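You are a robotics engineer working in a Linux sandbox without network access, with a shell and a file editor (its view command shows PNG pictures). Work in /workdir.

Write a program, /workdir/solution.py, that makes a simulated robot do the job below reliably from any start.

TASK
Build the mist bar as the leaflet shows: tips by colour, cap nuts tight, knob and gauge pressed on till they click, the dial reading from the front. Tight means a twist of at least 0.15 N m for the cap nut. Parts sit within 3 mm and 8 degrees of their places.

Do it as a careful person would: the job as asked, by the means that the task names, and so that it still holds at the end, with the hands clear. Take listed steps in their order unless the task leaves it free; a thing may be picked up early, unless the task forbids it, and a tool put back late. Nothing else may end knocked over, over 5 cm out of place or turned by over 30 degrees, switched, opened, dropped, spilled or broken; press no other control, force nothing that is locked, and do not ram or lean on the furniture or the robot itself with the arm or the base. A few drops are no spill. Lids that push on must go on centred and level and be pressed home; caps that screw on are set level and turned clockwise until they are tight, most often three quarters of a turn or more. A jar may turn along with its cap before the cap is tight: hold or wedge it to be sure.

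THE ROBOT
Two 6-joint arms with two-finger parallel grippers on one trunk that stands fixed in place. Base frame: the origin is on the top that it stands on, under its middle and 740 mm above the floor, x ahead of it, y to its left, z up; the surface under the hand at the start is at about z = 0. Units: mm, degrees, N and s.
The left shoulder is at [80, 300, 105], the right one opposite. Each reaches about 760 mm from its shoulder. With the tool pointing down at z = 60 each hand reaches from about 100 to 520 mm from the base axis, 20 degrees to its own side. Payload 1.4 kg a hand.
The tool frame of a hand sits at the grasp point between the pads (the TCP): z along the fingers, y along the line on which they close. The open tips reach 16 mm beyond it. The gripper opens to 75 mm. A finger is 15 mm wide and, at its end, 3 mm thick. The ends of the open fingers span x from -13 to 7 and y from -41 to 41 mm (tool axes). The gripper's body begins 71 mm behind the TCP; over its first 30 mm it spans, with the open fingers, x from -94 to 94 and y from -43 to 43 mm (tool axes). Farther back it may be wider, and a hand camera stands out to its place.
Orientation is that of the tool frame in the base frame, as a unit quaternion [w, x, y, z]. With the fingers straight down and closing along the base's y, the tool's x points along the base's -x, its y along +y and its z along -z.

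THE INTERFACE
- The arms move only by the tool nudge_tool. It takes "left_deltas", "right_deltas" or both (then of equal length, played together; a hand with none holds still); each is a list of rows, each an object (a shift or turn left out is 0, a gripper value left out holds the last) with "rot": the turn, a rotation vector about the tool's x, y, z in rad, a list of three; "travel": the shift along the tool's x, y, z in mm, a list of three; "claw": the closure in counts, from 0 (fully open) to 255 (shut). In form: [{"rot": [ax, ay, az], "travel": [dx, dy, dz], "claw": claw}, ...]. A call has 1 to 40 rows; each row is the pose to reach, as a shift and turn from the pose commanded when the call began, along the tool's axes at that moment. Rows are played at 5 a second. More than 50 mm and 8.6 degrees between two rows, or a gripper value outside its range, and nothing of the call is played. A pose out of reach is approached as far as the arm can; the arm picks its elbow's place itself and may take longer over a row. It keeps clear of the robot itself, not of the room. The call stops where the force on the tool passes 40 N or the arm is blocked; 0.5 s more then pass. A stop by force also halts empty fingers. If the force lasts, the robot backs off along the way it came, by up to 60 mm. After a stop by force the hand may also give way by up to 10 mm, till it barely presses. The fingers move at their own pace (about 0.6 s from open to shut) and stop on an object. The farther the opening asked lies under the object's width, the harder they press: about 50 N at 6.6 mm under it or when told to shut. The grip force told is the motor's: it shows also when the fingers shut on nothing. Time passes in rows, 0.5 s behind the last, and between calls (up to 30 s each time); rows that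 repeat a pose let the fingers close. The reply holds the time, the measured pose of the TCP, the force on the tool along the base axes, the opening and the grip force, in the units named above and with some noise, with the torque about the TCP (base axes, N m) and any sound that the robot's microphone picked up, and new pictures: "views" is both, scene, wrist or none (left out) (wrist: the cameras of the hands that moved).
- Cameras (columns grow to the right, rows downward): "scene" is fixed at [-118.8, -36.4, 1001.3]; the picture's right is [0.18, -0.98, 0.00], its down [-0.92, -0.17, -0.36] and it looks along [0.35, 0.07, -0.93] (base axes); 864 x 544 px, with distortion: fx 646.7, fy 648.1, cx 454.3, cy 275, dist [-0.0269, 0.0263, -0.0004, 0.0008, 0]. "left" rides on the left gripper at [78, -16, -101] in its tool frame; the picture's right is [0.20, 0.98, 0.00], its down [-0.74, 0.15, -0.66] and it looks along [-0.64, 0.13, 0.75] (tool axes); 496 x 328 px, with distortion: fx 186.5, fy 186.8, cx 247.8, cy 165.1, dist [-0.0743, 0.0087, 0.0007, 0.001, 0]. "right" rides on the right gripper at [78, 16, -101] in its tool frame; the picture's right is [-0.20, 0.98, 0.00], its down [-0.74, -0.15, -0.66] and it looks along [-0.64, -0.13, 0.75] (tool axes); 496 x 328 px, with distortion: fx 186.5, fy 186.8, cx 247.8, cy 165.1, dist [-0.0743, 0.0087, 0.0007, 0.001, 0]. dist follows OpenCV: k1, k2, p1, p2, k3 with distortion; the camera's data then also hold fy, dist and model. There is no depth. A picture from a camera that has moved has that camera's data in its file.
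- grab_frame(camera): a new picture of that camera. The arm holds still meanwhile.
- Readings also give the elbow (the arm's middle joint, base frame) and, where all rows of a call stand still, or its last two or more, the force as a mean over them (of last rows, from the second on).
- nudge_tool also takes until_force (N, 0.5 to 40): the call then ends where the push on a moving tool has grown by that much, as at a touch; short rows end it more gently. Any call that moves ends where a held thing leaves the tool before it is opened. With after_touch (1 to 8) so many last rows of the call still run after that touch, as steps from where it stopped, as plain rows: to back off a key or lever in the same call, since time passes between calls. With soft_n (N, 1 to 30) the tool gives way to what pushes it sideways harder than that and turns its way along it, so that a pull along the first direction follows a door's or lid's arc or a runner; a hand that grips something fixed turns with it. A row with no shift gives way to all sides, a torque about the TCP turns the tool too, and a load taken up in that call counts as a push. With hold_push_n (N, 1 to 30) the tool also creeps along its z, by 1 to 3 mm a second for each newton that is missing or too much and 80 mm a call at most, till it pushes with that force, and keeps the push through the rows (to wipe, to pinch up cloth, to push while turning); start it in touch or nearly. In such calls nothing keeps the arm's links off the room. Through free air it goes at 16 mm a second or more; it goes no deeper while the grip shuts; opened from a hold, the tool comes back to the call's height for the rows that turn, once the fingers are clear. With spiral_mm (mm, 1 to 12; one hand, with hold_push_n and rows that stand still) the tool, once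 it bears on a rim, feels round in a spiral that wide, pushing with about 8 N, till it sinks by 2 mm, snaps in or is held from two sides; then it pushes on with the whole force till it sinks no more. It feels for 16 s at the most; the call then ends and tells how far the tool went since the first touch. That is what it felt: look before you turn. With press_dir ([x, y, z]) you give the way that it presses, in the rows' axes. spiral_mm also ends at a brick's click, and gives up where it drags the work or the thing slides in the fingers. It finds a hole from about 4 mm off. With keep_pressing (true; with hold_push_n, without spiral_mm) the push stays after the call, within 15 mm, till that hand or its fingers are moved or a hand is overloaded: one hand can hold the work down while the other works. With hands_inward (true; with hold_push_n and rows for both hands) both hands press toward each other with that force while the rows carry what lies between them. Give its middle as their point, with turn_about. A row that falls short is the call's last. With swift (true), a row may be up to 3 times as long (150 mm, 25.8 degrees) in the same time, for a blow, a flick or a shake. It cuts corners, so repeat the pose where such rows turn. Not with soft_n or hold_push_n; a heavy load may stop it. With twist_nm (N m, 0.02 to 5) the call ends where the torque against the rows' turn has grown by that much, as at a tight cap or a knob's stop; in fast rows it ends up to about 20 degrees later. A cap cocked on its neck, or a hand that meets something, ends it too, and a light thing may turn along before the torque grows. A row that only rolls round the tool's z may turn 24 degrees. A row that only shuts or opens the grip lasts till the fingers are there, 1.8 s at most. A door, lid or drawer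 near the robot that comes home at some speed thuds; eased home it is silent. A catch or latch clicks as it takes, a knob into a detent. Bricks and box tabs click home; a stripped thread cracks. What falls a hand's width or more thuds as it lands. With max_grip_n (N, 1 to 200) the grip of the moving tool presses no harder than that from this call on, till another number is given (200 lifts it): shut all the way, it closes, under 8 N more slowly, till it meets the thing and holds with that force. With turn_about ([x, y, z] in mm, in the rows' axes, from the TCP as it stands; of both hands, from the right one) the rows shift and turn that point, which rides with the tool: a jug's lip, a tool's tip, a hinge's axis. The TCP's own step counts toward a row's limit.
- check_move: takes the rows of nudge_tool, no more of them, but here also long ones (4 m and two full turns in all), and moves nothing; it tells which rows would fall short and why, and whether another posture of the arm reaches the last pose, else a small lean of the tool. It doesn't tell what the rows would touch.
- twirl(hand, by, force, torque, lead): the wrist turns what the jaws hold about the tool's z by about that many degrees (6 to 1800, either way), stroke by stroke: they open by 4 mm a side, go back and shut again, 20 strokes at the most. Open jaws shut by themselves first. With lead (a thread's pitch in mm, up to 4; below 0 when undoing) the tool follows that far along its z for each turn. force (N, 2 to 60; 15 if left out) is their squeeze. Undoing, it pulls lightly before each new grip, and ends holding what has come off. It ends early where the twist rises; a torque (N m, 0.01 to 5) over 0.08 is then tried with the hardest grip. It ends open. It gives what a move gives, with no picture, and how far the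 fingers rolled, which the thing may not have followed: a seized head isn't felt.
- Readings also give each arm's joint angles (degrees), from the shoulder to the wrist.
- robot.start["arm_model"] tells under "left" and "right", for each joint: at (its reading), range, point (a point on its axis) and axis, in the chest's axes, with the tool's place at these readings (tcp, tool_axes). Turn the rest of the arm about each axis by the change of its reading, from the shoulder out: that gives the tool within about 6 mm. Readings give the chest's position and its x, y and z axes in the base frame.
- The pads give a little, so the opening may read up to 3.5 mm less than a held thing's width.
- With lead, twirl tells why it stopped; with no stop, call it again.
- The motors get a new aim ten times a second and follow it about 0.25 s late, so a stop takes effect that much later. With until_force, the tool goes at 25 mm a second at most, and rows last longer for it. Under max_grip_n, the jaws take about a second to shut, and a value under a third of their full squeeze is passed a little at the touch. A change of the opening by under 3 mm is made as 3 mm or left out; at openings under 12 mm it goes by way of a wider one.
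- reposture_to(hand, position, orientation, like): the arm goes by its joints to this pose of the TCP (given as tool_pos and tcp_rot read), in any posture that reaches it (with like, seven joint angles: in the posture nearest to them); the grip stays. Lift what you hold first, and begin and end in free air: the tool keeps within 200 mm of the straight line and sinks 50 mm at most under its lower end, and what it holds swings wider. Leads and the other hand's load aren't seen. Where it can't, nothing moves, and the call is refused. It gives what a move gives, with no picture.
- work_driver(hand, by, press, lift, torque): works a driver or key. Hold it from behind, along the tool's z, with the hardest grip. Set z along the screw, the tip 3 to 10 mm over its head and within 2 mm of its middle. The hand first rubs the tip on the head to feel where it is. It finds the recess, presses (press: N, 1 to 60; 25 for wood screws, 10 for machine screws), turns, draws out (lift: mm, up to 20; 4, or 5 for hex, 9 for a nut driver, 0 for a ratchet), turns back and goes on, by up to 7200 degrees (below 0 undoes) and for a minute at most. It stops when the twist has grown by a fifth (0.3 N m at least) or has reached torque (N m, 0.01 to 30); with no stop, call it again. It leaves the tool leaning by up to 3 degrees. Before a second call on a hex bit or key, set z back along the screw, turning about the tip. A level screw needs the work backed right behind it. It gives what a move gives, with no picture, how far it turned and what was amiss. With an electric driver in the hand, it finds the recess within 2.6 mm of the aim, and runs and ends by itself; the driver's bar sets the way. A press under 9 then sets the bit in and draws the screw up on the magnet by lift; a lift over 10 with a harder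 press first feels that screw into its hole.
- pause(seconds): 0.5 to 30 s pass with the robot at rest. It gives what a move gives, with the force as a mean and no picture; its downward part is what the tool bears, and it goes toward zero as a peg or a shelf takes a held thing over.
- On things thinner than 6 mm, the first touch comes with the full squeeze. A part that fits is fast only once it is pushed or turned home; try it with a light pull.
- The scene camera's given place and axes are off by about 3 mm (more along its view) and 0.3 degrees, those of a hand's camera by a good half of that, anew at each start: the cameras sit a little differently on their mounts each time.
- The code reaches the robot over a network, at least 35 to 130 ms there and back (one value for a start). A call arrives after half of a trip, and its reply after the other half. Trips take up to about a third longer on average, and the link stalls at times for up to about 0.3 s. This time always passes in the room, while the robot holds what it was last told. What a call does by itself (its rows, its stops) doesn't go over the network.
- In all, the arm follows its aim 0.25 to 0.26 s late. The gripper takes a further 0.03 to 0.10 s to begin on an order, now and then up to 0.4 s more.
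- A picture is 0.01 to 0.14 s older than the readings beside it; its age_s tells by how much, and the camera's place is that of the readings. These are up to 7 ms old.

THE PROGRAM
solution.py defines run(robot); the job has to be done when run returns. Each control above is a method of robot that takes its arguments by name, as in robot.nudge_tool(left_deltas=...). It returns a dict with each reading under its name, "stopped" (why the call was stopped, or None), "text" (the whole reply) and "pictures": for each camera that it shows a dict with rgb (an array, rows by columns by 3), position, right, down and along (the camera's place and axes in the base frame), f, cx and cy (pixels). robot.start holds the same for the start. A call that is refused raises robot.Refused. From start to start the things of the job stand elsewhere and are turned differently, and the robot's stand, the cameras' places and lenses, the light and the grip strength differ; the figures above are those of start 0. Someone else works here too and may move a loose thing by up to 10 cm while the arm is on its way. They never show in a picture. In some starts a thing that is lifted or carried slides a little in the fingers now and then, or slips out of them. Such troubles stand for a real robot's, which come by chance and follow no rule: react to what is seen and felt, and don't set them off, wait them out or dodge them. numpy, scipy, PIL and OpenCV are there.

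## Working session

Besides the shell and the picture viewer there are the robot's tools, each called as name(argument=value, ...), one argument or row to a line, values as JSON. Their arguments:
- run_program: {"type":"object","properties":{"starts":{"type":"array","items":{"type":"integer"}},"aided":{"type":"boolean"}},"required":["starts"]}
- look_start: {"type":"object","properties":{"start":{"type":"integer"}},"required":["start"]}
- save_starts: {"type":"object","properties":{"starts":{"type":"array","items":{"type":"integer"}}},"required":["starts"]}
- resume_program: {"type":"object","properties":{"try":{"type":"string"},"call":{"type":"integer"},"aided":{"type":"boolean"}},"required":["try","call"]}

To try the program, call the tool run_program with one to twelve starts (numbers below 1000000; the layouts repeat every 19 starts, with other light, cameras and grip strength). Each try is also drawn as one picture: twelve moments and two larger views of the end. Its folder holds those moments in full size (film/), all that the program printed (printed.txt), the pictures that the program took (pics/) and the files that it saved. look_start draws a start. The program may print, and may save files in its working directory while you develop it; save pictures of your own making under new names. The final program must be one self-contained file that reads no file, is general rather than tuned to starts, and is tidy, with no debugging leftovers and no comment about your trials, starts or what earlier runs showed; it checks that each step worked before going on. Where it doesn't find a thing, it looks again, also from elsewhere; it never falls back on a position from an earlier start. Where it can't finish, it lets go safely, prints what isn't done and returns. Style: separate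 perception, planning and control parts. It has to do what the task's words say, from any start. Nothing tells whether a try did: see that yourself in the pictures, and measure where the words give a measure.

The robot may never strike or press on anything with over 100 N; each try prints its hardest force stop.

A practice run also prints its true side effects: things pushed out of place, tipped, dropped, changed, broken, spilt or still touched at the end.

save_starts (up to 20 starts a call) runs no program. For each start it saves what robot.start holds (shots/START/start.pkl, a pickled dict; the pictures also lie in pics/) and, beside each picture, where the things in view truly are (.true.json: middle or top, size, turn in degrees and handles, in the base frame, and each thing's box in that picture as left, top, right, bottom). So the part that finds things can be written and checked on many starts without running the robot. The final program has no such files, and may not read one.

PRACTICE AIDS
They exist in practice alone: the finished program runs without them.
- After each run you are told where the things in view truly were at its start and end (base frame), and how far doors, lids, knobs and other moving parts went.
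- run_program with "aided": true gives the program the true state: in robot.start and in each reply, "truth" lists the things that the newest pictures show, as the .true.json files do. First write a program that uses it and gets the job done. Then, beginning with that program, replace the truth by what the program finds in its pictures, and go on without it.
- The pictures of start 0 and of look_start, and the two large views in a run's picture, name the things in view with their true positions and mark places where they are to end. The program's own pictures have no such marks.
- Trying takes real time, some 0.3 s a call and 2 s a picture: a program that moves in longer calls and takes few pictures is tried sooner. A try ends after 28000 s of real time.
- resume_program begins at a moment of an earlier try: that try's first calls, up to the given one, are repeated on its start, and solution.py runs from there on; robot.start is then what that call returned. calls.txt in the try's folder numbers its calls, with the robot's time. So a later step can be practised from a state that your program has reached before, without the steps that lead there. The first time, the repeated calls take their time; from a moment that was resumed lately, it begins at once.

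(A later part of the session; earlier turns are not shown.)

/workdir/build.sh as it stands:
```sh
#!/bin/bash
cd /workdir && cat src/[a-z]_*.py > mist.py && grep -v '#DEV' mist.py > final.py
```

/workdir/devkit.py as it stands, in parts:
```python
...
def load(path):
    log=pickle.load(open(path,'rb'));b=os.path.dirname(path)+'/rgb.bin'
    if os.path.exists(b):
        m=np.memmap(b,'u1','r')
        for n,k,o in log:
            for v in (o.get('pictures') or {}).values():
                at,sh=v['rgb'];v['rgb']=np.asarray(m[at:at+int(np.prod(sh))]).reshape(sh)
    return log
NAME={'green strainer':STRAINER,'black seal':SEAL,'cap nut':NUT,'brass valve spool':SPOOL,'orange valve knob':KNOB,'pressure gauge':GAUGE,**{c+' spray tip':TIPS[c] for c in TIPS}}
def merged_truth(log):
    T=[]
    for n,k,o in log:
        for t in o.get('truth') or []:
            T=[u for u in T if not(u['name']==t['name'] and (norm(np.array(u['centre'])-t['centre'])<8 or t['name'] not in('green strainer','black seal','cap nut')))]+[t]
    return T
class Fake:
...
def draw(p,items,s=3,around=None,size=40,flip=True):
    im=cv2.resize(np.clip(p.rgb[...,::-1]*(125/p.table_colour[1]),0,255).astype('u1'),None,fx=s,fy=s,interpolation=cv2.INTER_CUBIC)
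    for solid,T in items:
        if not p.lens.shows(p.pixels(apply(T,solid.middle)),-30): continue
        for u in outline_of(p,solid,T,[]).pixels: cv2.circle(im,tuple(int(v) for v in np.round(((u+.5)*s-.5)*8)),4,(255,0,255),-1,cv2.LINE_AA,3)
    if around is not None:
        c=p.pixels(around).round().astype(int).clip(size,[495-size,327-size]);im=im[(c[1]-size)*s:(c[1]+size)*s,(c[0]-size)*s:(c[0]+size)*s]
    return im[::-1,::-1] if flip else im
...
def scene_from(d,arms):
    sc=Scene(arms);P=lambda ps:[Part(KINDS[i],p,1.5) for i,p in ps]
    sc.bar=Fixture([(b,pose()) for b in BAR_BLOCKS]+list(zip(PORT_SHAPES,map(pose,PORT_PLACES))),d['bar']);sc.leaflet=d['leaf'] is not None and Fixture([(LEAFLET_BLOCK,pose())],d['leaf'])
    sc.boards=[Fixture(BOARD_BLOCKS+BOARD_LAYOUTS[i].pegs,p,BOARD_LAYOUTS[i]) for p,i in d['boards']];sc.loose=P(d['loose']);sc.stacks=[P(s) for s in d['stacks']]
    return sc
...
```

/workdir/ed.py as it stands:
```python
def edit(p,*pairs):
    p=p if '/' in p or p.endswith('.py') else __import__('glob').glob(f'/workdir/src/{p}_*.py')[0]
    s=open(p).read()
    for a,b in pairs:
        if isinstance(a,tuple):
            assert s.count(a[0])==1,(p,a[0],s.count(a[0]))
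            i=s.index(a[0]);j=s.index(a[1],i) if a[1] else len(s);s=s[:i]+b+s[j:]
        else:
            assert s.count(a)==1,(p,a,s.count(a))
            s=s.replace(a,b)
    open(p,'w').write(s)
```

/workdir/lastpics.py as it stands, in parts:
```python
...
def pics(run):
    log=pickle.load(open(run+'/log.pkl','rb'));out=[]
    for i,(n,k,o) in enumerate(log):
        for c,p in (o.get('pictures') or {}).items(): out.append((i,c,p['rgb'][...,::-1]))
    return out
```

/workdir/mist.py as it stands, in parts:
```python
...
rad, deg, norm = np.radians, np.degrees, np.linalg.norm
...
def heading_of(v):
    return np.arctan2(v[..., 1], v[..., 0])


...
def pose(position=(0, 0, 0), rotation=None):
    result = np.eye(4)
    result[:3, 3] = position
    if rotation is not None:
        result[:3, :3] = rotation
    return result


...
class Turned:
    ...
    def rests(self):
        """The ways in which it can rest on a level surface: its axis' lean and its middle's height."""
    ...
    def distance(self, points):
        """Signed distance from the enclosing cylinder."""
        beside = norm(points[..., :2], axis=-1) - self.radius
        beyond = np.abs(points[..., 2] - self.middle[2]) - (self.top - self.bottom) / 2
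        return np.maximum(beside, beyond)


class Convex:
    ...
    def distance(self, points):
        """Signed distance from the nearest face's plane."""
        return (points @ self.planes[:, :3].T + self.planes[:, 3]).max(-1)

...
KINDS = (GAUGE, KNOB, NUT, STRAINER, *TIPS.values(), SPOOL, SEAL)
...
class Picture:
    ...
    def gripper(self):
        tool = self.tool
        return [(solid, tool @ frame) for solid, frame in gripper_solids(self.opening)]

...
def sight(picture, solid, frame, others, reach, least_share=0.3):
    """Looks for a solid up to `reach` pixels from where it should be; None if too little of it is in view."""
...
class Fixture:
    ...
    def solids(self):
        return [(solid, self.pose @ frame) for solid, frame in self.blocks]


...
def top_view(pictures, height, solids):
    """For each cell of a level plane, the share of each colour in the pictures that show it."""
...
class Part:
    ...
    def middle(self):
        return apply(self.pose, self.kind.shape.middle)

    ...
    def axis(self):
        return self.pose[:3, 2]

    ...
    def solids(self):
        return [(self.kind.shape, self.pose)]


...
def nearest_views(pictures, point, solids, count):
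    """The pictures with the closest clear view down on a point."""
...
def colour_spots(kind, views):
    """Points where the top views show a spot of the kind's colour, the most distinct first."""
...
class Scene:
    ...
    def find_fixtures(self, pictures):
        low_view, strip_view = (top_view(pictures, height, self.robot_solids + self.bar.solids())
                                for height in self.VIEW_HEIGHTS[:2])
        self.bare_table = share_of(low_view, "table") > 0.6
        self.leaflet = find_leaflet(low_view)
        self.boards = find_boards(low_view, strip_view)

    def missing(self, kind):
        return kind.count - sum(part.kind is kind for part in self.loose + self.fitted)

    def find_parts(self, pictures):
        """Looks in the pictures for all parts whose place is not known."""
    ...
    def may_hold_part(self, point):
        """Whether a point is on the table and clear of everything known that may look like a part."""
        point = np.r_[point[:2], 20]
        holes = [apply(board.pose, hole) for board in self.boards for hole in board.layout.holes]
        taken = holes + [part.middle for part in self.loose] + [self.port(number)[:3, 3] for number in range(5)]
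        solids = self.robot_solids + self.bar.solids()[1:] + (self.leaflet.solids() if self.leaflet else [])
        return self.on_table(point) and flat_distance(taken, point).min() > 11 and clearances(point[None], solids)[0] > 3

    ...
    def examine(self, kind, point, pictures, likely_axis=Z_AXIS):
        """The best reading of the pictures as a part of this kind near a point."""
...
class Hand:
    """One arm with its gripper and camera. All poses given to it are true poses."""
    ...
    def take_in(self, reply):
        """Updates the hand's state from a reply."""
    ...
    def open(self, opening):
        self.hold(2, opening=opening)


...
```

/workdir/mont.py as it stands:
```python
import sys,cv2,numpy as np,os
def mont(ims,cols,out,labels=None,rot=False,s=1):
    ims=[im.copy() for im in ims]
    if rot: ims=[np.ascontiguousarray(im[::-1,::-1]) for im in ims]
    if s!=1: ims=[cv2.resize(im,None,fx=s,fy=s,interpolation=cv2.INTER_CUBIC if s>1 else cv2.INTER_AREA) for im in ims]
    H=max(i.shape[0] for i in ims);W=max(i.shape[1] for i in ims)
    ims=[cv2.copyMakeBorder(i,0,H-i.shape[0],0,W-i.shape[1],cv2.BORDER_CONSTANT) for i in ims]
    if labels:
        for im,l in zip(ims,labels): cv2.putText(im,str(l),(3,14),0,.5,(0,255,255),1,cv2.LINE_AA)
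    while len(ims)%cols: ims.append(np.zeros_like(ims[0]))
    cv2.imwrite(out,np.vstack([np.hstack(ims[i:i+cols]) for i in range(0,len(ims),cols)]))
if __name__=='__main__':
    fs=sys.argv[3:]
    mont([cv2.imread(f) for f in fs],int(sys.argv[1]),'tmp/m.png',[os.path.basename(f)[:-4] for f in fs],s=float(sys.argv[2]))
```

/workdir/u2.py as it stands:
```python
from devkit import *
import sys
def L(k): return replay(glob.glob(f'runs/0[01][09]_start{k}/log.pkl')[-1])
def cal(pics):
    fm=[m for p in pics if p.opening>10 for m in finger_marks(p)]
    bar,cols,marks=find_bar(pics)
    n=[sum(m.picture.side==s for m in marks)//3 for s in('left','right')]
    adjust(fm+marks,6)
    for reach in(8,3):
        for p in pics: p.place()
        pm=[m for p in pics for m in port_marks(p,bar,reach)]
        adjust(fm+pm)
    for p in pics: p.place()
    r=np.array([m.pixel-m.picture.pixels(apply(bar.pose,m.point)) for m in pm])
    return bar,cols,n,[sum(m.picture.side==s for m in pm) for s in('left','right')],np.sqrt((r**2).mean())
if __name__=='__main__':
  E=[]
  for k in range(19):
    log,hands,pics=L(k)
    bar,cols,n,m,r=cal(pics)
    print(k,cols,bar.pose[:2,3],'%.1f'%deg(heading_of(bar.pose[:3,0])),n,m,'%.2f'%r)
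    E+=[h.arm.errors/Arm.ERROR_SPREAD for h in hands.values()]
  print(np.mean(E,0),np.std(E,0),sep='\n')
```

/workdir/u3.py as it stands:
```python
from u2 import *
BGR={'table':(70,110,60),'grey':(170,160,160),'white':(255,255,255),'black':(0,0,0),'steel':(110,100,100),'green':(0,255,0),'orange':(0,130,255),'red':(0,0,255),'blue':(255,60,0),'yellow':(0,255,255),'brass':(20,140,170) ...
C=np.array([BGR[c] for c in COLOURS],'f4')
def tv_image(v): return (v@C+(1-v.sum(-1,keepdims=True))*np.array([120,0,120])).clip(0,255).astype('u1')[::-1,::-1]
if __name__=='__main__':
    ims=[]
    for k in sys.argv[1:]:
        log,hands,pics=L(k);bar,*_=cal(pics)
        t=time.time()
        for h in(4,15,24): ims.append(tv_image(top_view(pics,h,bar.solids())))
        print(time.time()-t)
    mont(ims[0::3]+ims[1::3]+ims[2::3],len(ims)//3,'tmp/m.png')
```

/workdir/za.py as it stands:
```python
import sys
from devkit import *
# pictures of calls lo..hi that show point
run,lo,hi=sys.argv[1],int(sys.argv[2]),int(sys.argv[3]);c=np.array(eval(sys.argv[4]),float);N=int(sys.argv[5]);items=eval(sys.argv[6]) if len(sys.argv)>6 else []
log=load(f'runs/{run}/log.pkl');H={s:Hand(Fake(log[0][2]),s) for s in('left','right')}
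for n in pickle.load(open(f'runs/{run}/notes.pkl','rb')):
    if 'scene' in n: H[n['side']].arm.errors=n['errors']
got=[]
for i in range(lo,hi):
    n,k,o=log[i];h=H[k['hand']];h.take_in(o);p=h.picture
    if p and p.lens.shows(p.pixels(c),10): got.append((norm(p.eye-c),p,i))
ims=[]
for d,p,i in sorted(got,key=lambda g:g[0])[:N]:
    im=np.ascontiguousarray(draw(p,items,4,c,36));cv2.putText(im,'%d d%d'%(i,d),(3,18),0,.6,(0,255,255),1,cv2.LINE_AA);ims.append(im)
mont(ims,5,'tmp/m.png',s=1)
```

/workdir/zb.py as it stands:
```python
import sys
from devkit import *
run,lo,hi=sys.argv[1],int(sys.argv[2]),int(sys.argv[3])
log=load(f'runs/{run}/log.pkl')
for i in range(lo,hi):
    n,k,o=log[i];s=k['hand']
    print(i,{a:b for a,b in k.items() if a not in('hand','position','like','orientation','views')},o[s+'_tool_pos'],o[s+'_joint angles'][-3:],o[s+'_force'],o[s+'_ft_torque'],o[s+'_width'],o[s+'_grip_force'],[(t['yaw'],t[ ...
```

```bash
cd /workdir; cp -r src bak/src_0600; cat > t.py <<'E'
from devkit import *
for k in KINDS:
    s=k.shape
    pts=np.vstack([np.linspace(a,b,50) for a,b in zip(s.profile,s.profile[1:])]);m=(pts[1:]+pts[:-1])/2;w=m[:,0]**2*np.diff(pts[:,1]);zc=w@m[:,1]/w.sum()
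    print(k.name,'mid',s.middle[2],'com %.1f'%zc,[(round(deg(a)),round(h,1)) for a,h in s.rests()])
    section=np.vstack([s.profile,s.profile*(-1,1)])-(0,zc);hull=ConvexHull(section)
    print('     ',[(round(deg(abs(np.arctan2(o,-u)))),round(min(-(e@(-u,o)).min(),(e@(-u,o)).max())/-f,2)) for e,(o,u,f) in zip(section[hull.simplices],hull.equations) if o>-1e-6])
E
OMP_NUM_THREADS=1 python t.py; cat u6.py; cat y3.py
```

```text
gauge mid 18.75 com 27.7 [(56, np.float64(14.6)), (0, np.float64(18.8)), (180, np.float64(18.8))]
      [(90, np.float64(0.29)), (56, np.float64(0.32)), (0, np.float64(0.18)), (180, np.float64(2.03))]
knob mid 9.0 com 8.9 [(0, np.float64(9.0)), (180, np.float64(9.0)), (90, np.float64(16.5))]
      [(0, np.float64(1.85)), (180, np.float64(1.65)), (90, np.float64(0.4)), (121, np.float64(0.0))]
cap nut mid 12.35 com 13.3 [(0, np.float64(12.4)), (90, np.float64(15.7)), (180, np.float64(12.4))]
      [(0, np.float64(1.18)), (90, np.float64(0.73)), (180, np.float64(1.37))]
strainer mid 17.4 com 16.5 [(83, np.float64(7.8)), (0, np.float64(17.4))]
      [(83, np.float64(0.74)), (180, np.float64(0.18)), (90, np.float64(-0.56)), (121, np.float64(-0.35)), (47, np.float64(-0.48)), (0, np.float64(0.26))]
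red tip mid 8.9 com 7.7 [(0, np.float64(8.9)), (180, np.float64(8.9)), (104, np.float64(6.6))]
      [(0, np.float64(1.09)), (180, np.float64(0.37)), (117, np.float64(-0.4)), (90, np.float64(-0.62)), (104, np.float64(0.7))]
yellow tip mid 8.9 com 7.7 [(0, np.float64(8.9)), (180, np.float64(8.9)), (104, np.float64(6.6))]
      [(0, np.float64(1.09)), (180, np.float64(0.37)), (117, np.float64(-0.4)), (90, np.float64(-0.62)), (104, np.float64(0.7))]
blue tip mid 8.9 com 7.7 [(0, np.float64(8.9)), (180, np.float64(8.9)), (104, np.float64(6.6))]
      [(0, np.float64(1.09)), (180, np.float64(0.37)), (117, np.float64(-0.4)), (90, np.float64(-0.62)), (104, np.float64(0.7))]
spool mid 19.25 com 14.8 [(90, np.float64(6.9)), (0, np.float64(18.8))]
      [(90, np.float64(1.33)), (108, np.float64(-0.85)), (180, np.float64(0.13)), (88, np.float64(-1.23)), (0, np.float64(0.47))]
seal mid 1.85 com 1.9 [(0, np.float64(1.8)), (180, np.float64(1.8))]
      [(0, np.float64(4.59)), (90, np.float64(0.22)), (180, np.float64(4.59))]
from u3 import *
def scene_of(k):
    log,hands,pics=L(k)
    sc=Scene([h.arm for h in hands.values()]);sc.calibrate(pics);sc.find_fixtures(pics);sc.find_parts(pics);sc.refine_calibration(pics)
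    return log,hands,pics,sc
if __name__=='__main__':
  for k in map(int,sys.argv[1:]):
    t0=time.time();log,hands,pics,sc=scene_of(k);T=merged_truth(log);out=[];E=[]
    for kd in KINDS:
        if sc.missing(kd): out.append('MISSING '+kd.name)
    for f in sc.loose:
        tr=[t for t in T if NAME.get(t['name']) is f.kind]
        t=min(tr,key=lambda t:norm(f.middle-t['centre']));e=f.middle-t['centre'];E.append(e)
        lean=deg(np.arccos(f.axis[2].clip(-1,1)))
        if norm(e+(1,0,0))>2.2 or f.score<1.15 or lean>5 or t['tilt']: out.append('%s %.2f (%.1f %.1f %.1f)'%(f.kind.name,f.score,*e)+(' L%.0f/%d'%(lean,t['tilt']) if lean>5 or t['tilt'] else ''))
    print(k,'%.0fs'%(time.time()-t0),np.mean(E,0),np.std(E,0),' | '.join(out),flush=True)
    pickle.dump(dict(errors={s:h.arm.errors for s,h in hands.items()},bar=sc.bar.pose,leaf=sc.leaflet.pose,boards=[(b.pose,BOARD_LAYOUTS.index(b.layout)) for b in sc.boards],parts=[(KINDS.index(p.kind),p.pose) for p in sc.loose],bare=sc.bare_table,start={a:b for a,b in log[0][2].items()}),open(f'tmp/scene{k}.pkl','wb'))
# planner: all steps on cached scenes + random dropped parts
import sys
from devkit import *
mist.trace=lambda *a:None
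rng=np.random.default_rng(0)
for k in map(int,sys.argv[1:]):
    hands,sc=cached_scene(k);pl=Planner(sc,[h.arm for h in hands.values()]);out=[];t0=time.time()
    for kind,port in leaflet_steps(sc.patch_colours):
        n=0
        while True:
            m=pl.next_move(kind,sc.seat_of(kind,port));n+=1
            if m is None or n>4: out.append('NONE '+kind.name);break
            sc.loose.remove(m.part)
            if is_on_table(m.goal): sc.loose.append(Part(kind,m.goal,1.5));continue
            sc.stacks[port].append(Part(kind,m.goal));out.append('%s%d%s:%.0f'%(kind.name[:3],port,'+'*(n-1),m.cost));break
    print(k,'%.0fs'%(time.time()-t0),*out,flush=True)
```

```bash
cd /workdir; cat dev_solution.py; cat u3.py | head -20; cat > t.py <<'E'
from ed import edit
edit('a',(('    def rests(self):','    def distance(self, points):\n        """Signed distance from the enclosing'),'''    def rests(self):
        """The ways in which it rests firmly on a level surface, or stands on its foot: each a lean and its middle's height."""
        radii, heights = np.linspace(self.profile[:-1], self.profile[1:], 20).T
        slices = radii ** 2 * np.diff(self.profile[:, 1])[:, None]
        weight_height = (slices * heights).sum() / slices.sum()
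        section = np.vstack([self.profile, self.profile * (-1, 1)]) - (0, weight_height)
        hull = ConvexHull(section)
        for ends, (out, up, offset) in zip(section[hull.simplices], hull.equations):
            reach = ends @ (-up, out)
            if up < -0.999 or out > -1e-6 and min(-reach.min(), reach.max()) > 0.25 * -offset:
                yield abs(np.arctan2(out, -up)), up * (weight_height - self.middle[2]) - offset

'''))
E
python t.py; ./build.sh; cat > t.py <<'E'
from devkit import *
for k in KINDS: print(k.name,[(round(deg(a)),round(float(h),1)) for a,h in k.shape.rests()])
E
python t.py
```

```text
import sys
sys.path.insert(0,'/workdir')
import devkit,mist
def run(robot):
    r=devkit.begin(robot)
    try: mist.run(r)
    finally: devkit.end()
from u2 import *
BGR={'table':(70,110,60),'grey':(170,160,160),'white':(255,255,255),'black':(0,0,0),'steel':(110,100,100),'green':(0,255,0),'orange':(0,130,255),'red':(0,0,255),'blue':(255,60,0),'yellow':(0,255,255),'brass':(20,140,170)}
C=np.array([BGR[c] for c in COLOURS],'f4')
def tv_image(v): return (v@C+(1-v.sum(-1,keepdims=True))*np.array([120,0,120])).clip(0,255).astype('u1')[::-1,::-1]
if __name__=='__main__':
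    ims=[]
    for k in sys.argv[1:]:
        log,hands,pics=L(k);bar,*_=cal(pics)
        t=time.time()
        for h in(4,15,24): ims.append(tv_image(top_view(pics,h,bar.solids())))
        print(time.time()-t)
    mont(ims[0::3]+ims[1::3]+ims[2::3],len(ims)//3,'tmp/m.png')
gauge [(90, 19.8), (56, 14.6), (0, 18.8), (180, 18.8)]
knob [(0, 9.0), (180, 9.0), (90, 16.5)]
cap nut [(0, 12.3), (90, 15.7), (180, 12.3)]
strainer [(83, 7.8), (0, 17.4)]
red tip [(0, 8.9), (180, 8.9), (104, 6.6)]
yellow tip [(0, 8.9), (180, 8.9), (104, 6.6)]
blue tip [(0, 8.9), (180, 8.9), (104, 6.6)]
spool [(90, 6.9), (0, 18.8)]
seal [(0, 1.9), (180, 1.9)]
```

```bash
cd /workdir; cat > zc.py <<'E'
# replay of look_again: zc.py run [call ...]
import sys,re
from devkit import *
def looks(run):
    lines=open(f'runs/{run}/log.txt',errors='ignore').read().split('\n')
    return [int(l.split()[-1]) for l in lines if l.startswith('LOOK AGAIN')]
def again(run,lo):
    log=load(f'runs/{run}/log.pkl');H={s:Hand(Fake(log[0][2]),s) for s in('left','right')};state=None
    notes=[n for n in pickle.load(open(f'runs/{run}/notes.pkl','rb')) if 'scene' in n]
    for n in notes:
        H[n['side']].arm.errors=n['errors']
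        if n['call']<=lo: state=n['scene']
    sc=scene_from(state,[h.arm for h in H.values()]);sc.loose=[];pics=[]
    hi=min([c for c in looks(run) if c>lo]+[n['call']-3 for n in notes if n['call']>lo]+[len(log)])
    for i in range(lo,hi):
        n,k,o=log[i];h=H[k['hand']];h.take_in(o)
        if h.picture: h.picture.call=i;pics.append(h.picture)
    return sc,pics,merged_truth([(0,0,{'truth':o.get('truth')}) for _,_,o in log[lo:hi]])
if __name__=='__main__':
    mist.trace=lambda *a:None
    run=sys.argv[1]
    for lo in list(map(int,sys.argv[2:])) or looks(run):
        t0=time.time();sc,pics,T=again(run,lo);sc.find_fixtures(pics);sc.find_parts(pics);out=[]
        for f in sc.loose:
            tr=[t for t in T if NAME.get(t['name']) is f.kind];t=min(tr,key=lambda t:norm(f.middle-t['centre'])) if tr else None
            e=norm(f.middle-t['centre']) if t else 999;lean=deg(np.arccos(f.axis[2].clip(-1,1)))
            if e>3 or f.score<1.2 or lean>5 or t['tilt']>5:
                S=sc.solids(f);ss=[sight(v,f.kind.shape,f.pose,S+v.gripper(),1) for v in nearest_views(pics,f.middle,S,5)]
                out.append('%s %.2f %s e%.0f L%.0f/%s '%(f.kind.name,f.score,f.middle.round(),e,lean,t and t['tilt'])+' '.join('%.1f+%.1f'%(s.edge_score,s.colour_score) for s in ss if s))
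        print(run,lo,len(pics),'%.0fs'%(time.time()-t0),'missing',[k.name for k in KINDS if sc.missing(k)],*out,sep='\n    ' if 0 else ' | ',flush=True)
E
export OMP_NUM_THREADS=1; python zc.py 029_start11 801 825 866 900 979 > tmp/a.txt & python zc.py 029_start4 487 > tmp/b.txt; python zc.py 029_start7 >> tmp/b.txt;  python zc.py 029_start6 >> tmp/b.txt; wait; cat tmp/a.txt tmp/b.txt
```

```text
029_start11 | 801 | 21 | 22s | missing | [] | gauge 0.72 [367. 140.  48.] e115 L56/90 0.3+0.9 0.1+0.4 0.1+0.5 0.2+0.4 0.1+0.4
029_start11 | 825 | 16 | 19s | missing | [] | gauge 1.32 [472. 546.  23.] e507 L56/90 0.3+0.9 0.4+1.0 0.3+1.0 0.4+1.0
029_start11 | 866 | 18 | 20s | missing | [] | gauge 0.90 [358. 101.  48.] e91 L56/90 0.3+0.6 0.4+0.5 0.4+0.5 0.3+0.6 0.2+0.3
029_start11 | 900 | 20 | 25s | missing | [] | gauge 1.12 [491. 376.  27.] e368 L56/90 0.3+1.0 0.0+0.7 0.2+0.6 0.3+1.0 0.1+0.9
029_start11 | 979 | 18 | 19s | missing | [] | gauge 0.72 [360. 147.  53.] e114 L90/90 0.2+0.7 -0.0+0.7 0.1+0.5 0.2+0.5 0.1+0.4
029_start4 | 487 | 21 | 18s | missing | [] | spool 1.27 [ 175. -227.    7.] e1 L90/90 0.4+0.8 0.5+0.8 0.5+0.8 0.3+0.8 0.5+0.8 | cap nut 0.98 [  82. -362.   16.] e358 L90/0 0.1+0.9 0.1+0.9
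029_start7 | 119 | 21 | 15s | missing | []
029_start7 | 184 | 24 | 19s | missing | [] | strainer 1.27 [104. 179.  17.] e4 L0/0 0.6+0.8 0.3+0.8 0.5+0.7 | spool 1.15 [ 220. -240.   19.] e2 L0/0 0.6+0.6 0.5+0.7 0.5+0.6 0.4+0.7 0.4+0.6
029_start7 | 347 | 20 | 14s | missing | [] | gauge 1.68 [ 378. -393.   23.] e3 L0/0 0.8+0.9 0.8+0.9 0.8+0.9 0.8+0.9 0.7+0.9
029_start6 | 135 | 21 | 16s | missing | [] | spool 1.12 [235. -84.   7.] e1 L90/90 0.3+0.8 0.5+0.7 0.3+0.8 0.3+0.8 0.3+0.8
029_start6 | 239 | 24 | 17s | missing | [] | spool 1.20 [235. -85.   7.] e1 L90/90 0.4+0.8 0.5+0.7 0.4+0.8 0.3+0.7 0.4+0.7
029_start6 | 502 | 20 | 15s | missing | [] | spool 1.04 [233. -86.   7.] e3 L90/90 0.3+0.8 0.3+0.6 0.1+0.7 0.3+0.7 0.3+0.8
```

```bash
cd /workdir; export OMP_NUM_THREADS=1; cat > t.py <<'E'
from zc import *
from u3 import tv_image
mist.trace=lambda *a:None
sc,pics,T=again('029_start11',825);sc.find_fixtures(pics)
tall=sc.robot_solids+sc.bar.solids()+sc.leaflet.solids()
views={h:top_view(pics,h,tall) for h in sc.VIEW_HEIGHTS}
pts=[p for p in colour_spots(GAUGE,views) if sc.may_hold_part(p)];print(np.array(pts[:16]).round())
print(sc.leaflet.pose[:3,3],deg(heading_of(sc.leaflet.pose[:,0])),sc.bar.pose[:3,3],[t for t in T if 'leaf' in t['name'] or 'gauge' in t['name']])
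p=sc.examine(GAUGE,np.array([274,79,24.]),pics);print(p.score,p.middle,p.axis)
a=tv_image(views[3]);b=tv_image(views[24])
v=nearest_views(pics,np.array([472,546,23.]),sc.solids(),1)[0]
c=draw(v,sc.leaflet.solids(),1)
mont([a,b,np.ascontiguousarray(c)],2,'tmp/m.png')
E
python t.py
```

```text
[[ 468.  542.   14.]
 [ 354.  142.   40.]
 [ 510.  164.   24.]
 [ 492.  304.   14.]
 [ 478.  442.   14.]
 [ 470.  508.   14.]
 [ 484.  384.   14.]
 [ 352.  386.   40.]
 [ 502.  202.   14.]
 [ 498.  234.   14.]
 [ 550. -348.   40.]
 [ 352.   92.   40.]
 [ 350.  334.   40.]
 [ 354.  212.   40.]
 [ 350.  266.   40.]
 [ 378.  208.   40.]]
[486.07 360.75   0.  ] 6.000000000000001 [368.92 240.35   0.  ] [{'name': 'pressure gauge', 'centre': [274.0, 79.0, 20.0], 'size': [40.0, 40.0, 38.0], 'yaw': -50.0, 'tilt': 90, 'foot_top_z': [-3.0, 44.0]}]
1.0662945029974193 [273.06  80.49  19.8 ] [0.8 0.6 0. ]
```

View /workdir/tmp/m.png

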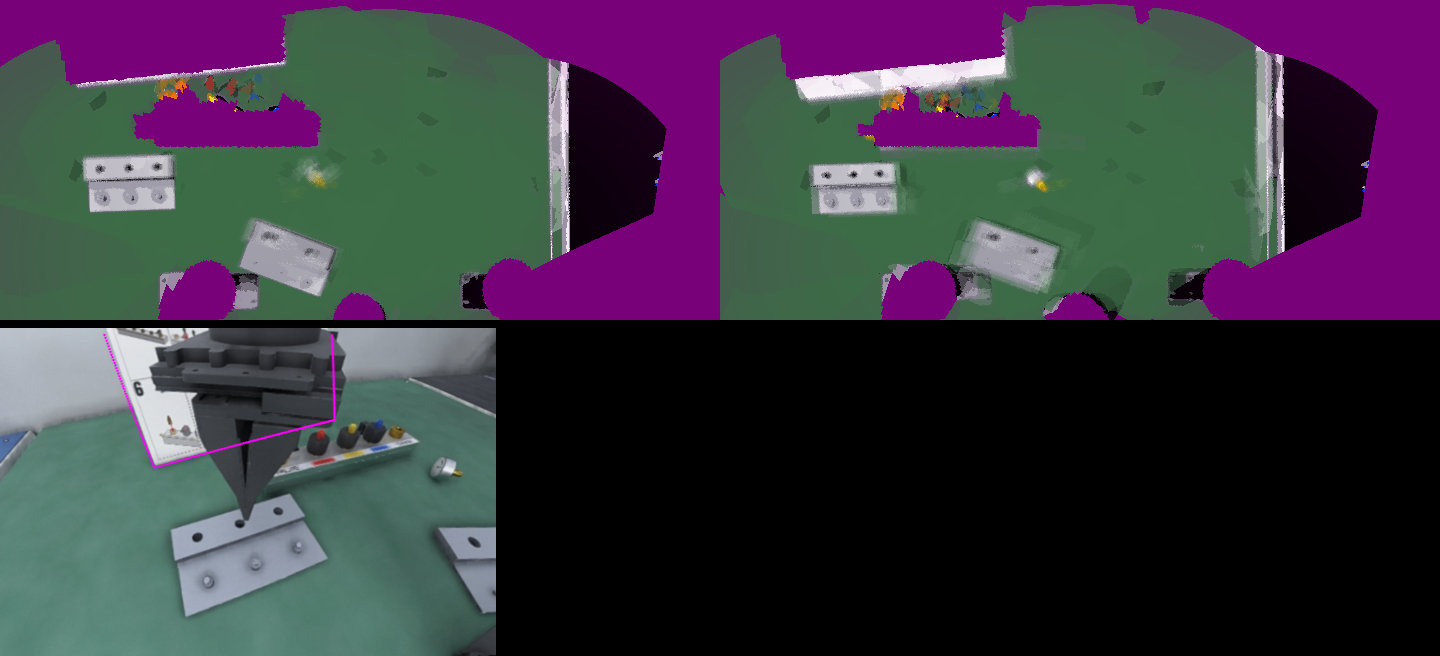

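```bash
cd /workdir; export OMP_NUM_THREADS=1; grep -n "\.colour\b" src/*.py | cut -c1-150; grep -an -B9 "did not close on the seal" runs/029_start6/log.txt | cut -c1-170; grep -an -B4 "cap nut is not where" runs/029_start6/log.txt | cut -c1-170; cat > t.py <<'E'
from zc import *
mist.trace=lambda *a:None
sc,pics,T=again('029_start7',184)
ims=[]
for s in(1,-1):
  c=np.array([60,s*215,5.])
  for v in nearest_views(pics,c,[],2):
    items=[(box((-38,38),(-100,100),(0,12)),pose((60,s*300,0))),(ARM_FOOT,pose((60,s*300,0))),(MAST,pose())]
    ims.append(np.ascontiguousarray(draw(v,items,3,c,110)))
mont(ims,2,'tmp/m.png',s=.8)
E
python t.py
```

```text
src/e_things.py:179:    shares = [view @ credit_for(kind.colour) ** 3 for view in views.values()]
src/e_things.py:341:        coloured = [band for band, material in enumerate(shape.materials) if material == kind.colour]
56-   seen_on 1.45 0.82 -0.8
57-seal 1 left 15/0 -30/0 cost 1.1 [194.57 242.85  13.85] -> [376.47  98.51  53.  ] call 118
58-   track 1.87 (-0.0 -0.4 -0.0) T(0.4 0.5 0.1) t0 z12-16
59-   track 1.82 (-0.3 -0.4 -0.0) T(0.6 1.0 0.1) t0 z12-16
60-  floor 8.2 err 2.0 [-0.5, 0.9, 6.6]
61-   track 1.38 (-0.9 0.5 -0.0) T(1.5 0.8 -1.9) t0 z12-16
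62-   track 1.39 (-0.3 -0.4 -0.0) T(1.7 1.3 -1.9) t0 z12-16
63-   track 1.38 (-0.6 0.6 -0.0) T(2.5 0.8 -1.9) t0 z12-16
64-  take tries 3 miss [0.19 0.3  0.06]
65:TROUBLE the fingers did not close on the seal 130
--
102-  sunk 1 0.4 tips 53.5 T(-0.7 -1.4 0.7) t4 z54-60
103-  home? T(-1.0 -0.9 0.1) t0 z53-57 yaw 142
104-   seen_on 1.32 0.51 -1.1
105-seal 3 left -75/10 -45/10 cost 3.7 [194.42 242.74  13.85] -> [376.07 -21.49  53.  ] call 225
106-   track 1.80 (0.4 0.5 0.0) T(0.0 0.6 0.2) t0 z12-16
107-   track 1.73 (-0.1 -0.0 -0.0) T(0.0 0.5 0.2) t0 z12-16
108-  floor 8.2 err 2.1 [-2.6, -0.4, 7.1]
109-   track 1.59 (-0.9 0.0 -0.0) T(0.2 -0.4 -2.0) t0 z12-16
110-  take tries 1 miss [-0.07  0.74 -0.2 ]
111:TROUBLE the fingers did not close on the seal 234
216-   seen_on 1.40 0.85 -1.0
217-cap nut 2 left -45/10 -90/10 cost 1.2 [293.34  93.22  12.35] -> [376.27  38.51  37.5 ] call 492
218-   track 1.36 (0.5 -0.2 0.0) T(0.4 1.3 0.6) t0 z0-25
219-   track 0.00 (0.0 0.0 0.0) T?
220:TROUBLE the cap nut is not where it was 497
```

View /workdir/tmp/m.png

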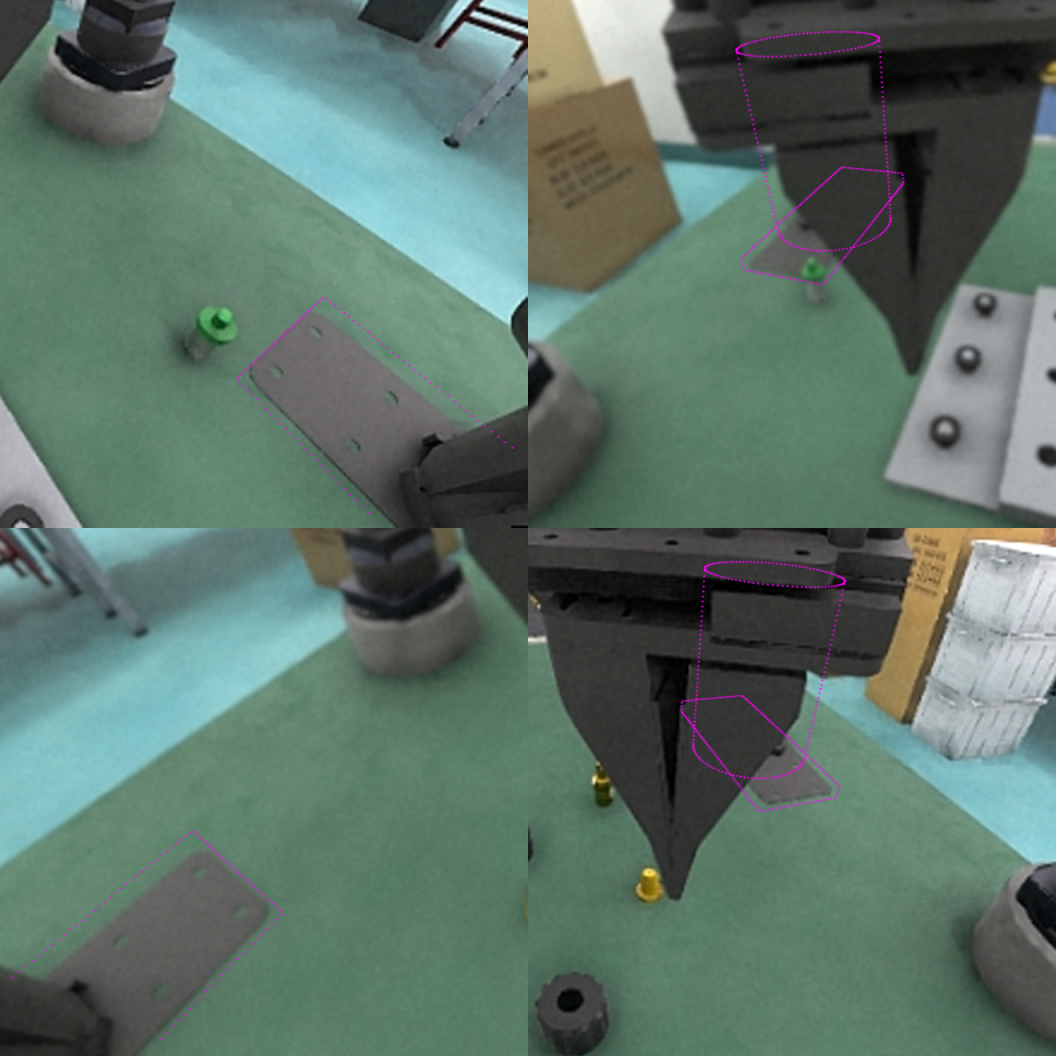

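```bash
cd /workdir; export OMP_NUM_THREADS=1; for d in runs/029_*; do grep -a "^seal\|^strainer\|tip [0-4]\|^spool\|^knob\|floor\|closed\|did not close" $d/log.txt | awk '/^[a-z ]+ [0-4] (left|right)/{k=$1; s=$3" "$4} /floor/{e=$4} /closed/{if(k=="seal")printf "%s e%s w%s mid%s; ",s,e,$2,$(NF-5); else if(e!="") printf "(%s) ",e; e=""} /did not/{printf "%s e%s MISS; ",s,e}'; echo; done; python zb.py 029_start6 121 131 | cut -c1-150; python za.py 029_start6 121 132 "(194.5,243,14)" 10
```

```text
left 15/0 e1.6 w18.9 mid14.02]; left 30/0 e2.2 w19.1 mid14.48]; left 30/0 e1.9 w16.4 mid13.61]; (4.0) (3.8) (2.0) (3.4) (4.0) left -60/0 e MISS; 
left -60/0 e2.0 w16.0 mid13.11]; left -105/0 e1.7 w19.1 mid]; left 60/10 e0.5 w16.4 mid14.04]; (1.4) (0.9) (-0.8) 
right 45/10 e1.3 w19.1 mid13.82]; right 45/10 e1.5 w16.8 mid13.69]; right 60/20 e1.5 w19.3 mid14.94]; (0.7) (1.0) (0.5) (1.9) (0.6) (0.5) 
left 15/0 e2.0 MISS; left -15/0 e1.6 w19.1 mid12.77]; left 45/0 e2.4 w19.1 mid12.85]; left -75/10 e2.1 MISS; left -105/10 e2.6 w16.2 mid15.75]; (1.8) (2.4) (1.8) (1.1) (0.6) 
right 45/10 e2.9 w19.0 mid14.74]; right 45/10 e2.8 w16.9 mid13.42]; right 45/20 e3.2 w18.8 mid15.85]; right 75/20 e3.5 w19.0 mid14.28]; (1.1) (2.2) (0.2) (-0.3) 
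right 90/0 e3.1 w16.4 mid13.15]; right 105/0 e3.4 w16.2 mid13.64]; right 120/10 e3.6 w16.4 mid12.53]; (1.7) (0.5) (1.1) (-1.1) 
121 {} [197.7, 238.7, 104.7] [71.6, 89.6, 32.6] [-0.5, 0.5, -1.3] [0.02, 0.0, -0.01] 31.0 0.1 []
122 {} [197.6, 238.7, 104.7] [71.6, 89.6, 32.6] [0.6, 0.6, 0.3] [-0.01, -0.04, -0.03] 31.0 0.1 []
123 {} [195.7, 236.8, 50.3] [59.0, 89.7, 33.2] [0.1, 0.6, 0.4] [0.0, 0.07, 0.03] 31.0 0.1 []
124 {} [195.3, 237.8, 23.1] [51.8, 89.7, 33.1] [0.0, -0.5, 1.4] [0.02, 0.05, 0.01] 31.0 0.0 []
125 {} [194.3, 237.4, 21.6] [52.5, 89.4, 32.9] [-0.5, 0.9, 6.6] [-0.06, -0.1, -0.01] 31.0 0.0 []
126 {} [196.1, 237.5, 31.7] [53.8, 90.0, 33.4] [5.2, 1.1, 1.1] [-0.07, -0.02, -0.05] 31.0 0.1 []
127 {} [195.0, 237.7, 30.0] [53.8, 89.9, 33.4] [-2.5, 2.5, 0.1] [-0.02, 0.08, -0.01] 31.0 0.1 []
128 {} [192.6, 237.7, 30.1] [54.3, 89.6, 33.2] [-2.2, 2.4, -2.1] [-0.04, -0.08, -0.05] 31.0 0.1 []
129 {'max_grip_n': 14} [193.1, 237.5, 29.6] [54.1, 89.4, 33.2] [2.9, -0.7, 0.2] [0.06, 0.03, 0.01] 20.5 0.0 []
130 {} [193.0, 237.7, 29.6] [54.2, 89.5, 33.2] [0.7, -0.4, 0.4] [0.01, 0.02, 0.01] 16.2 8.7 []
```

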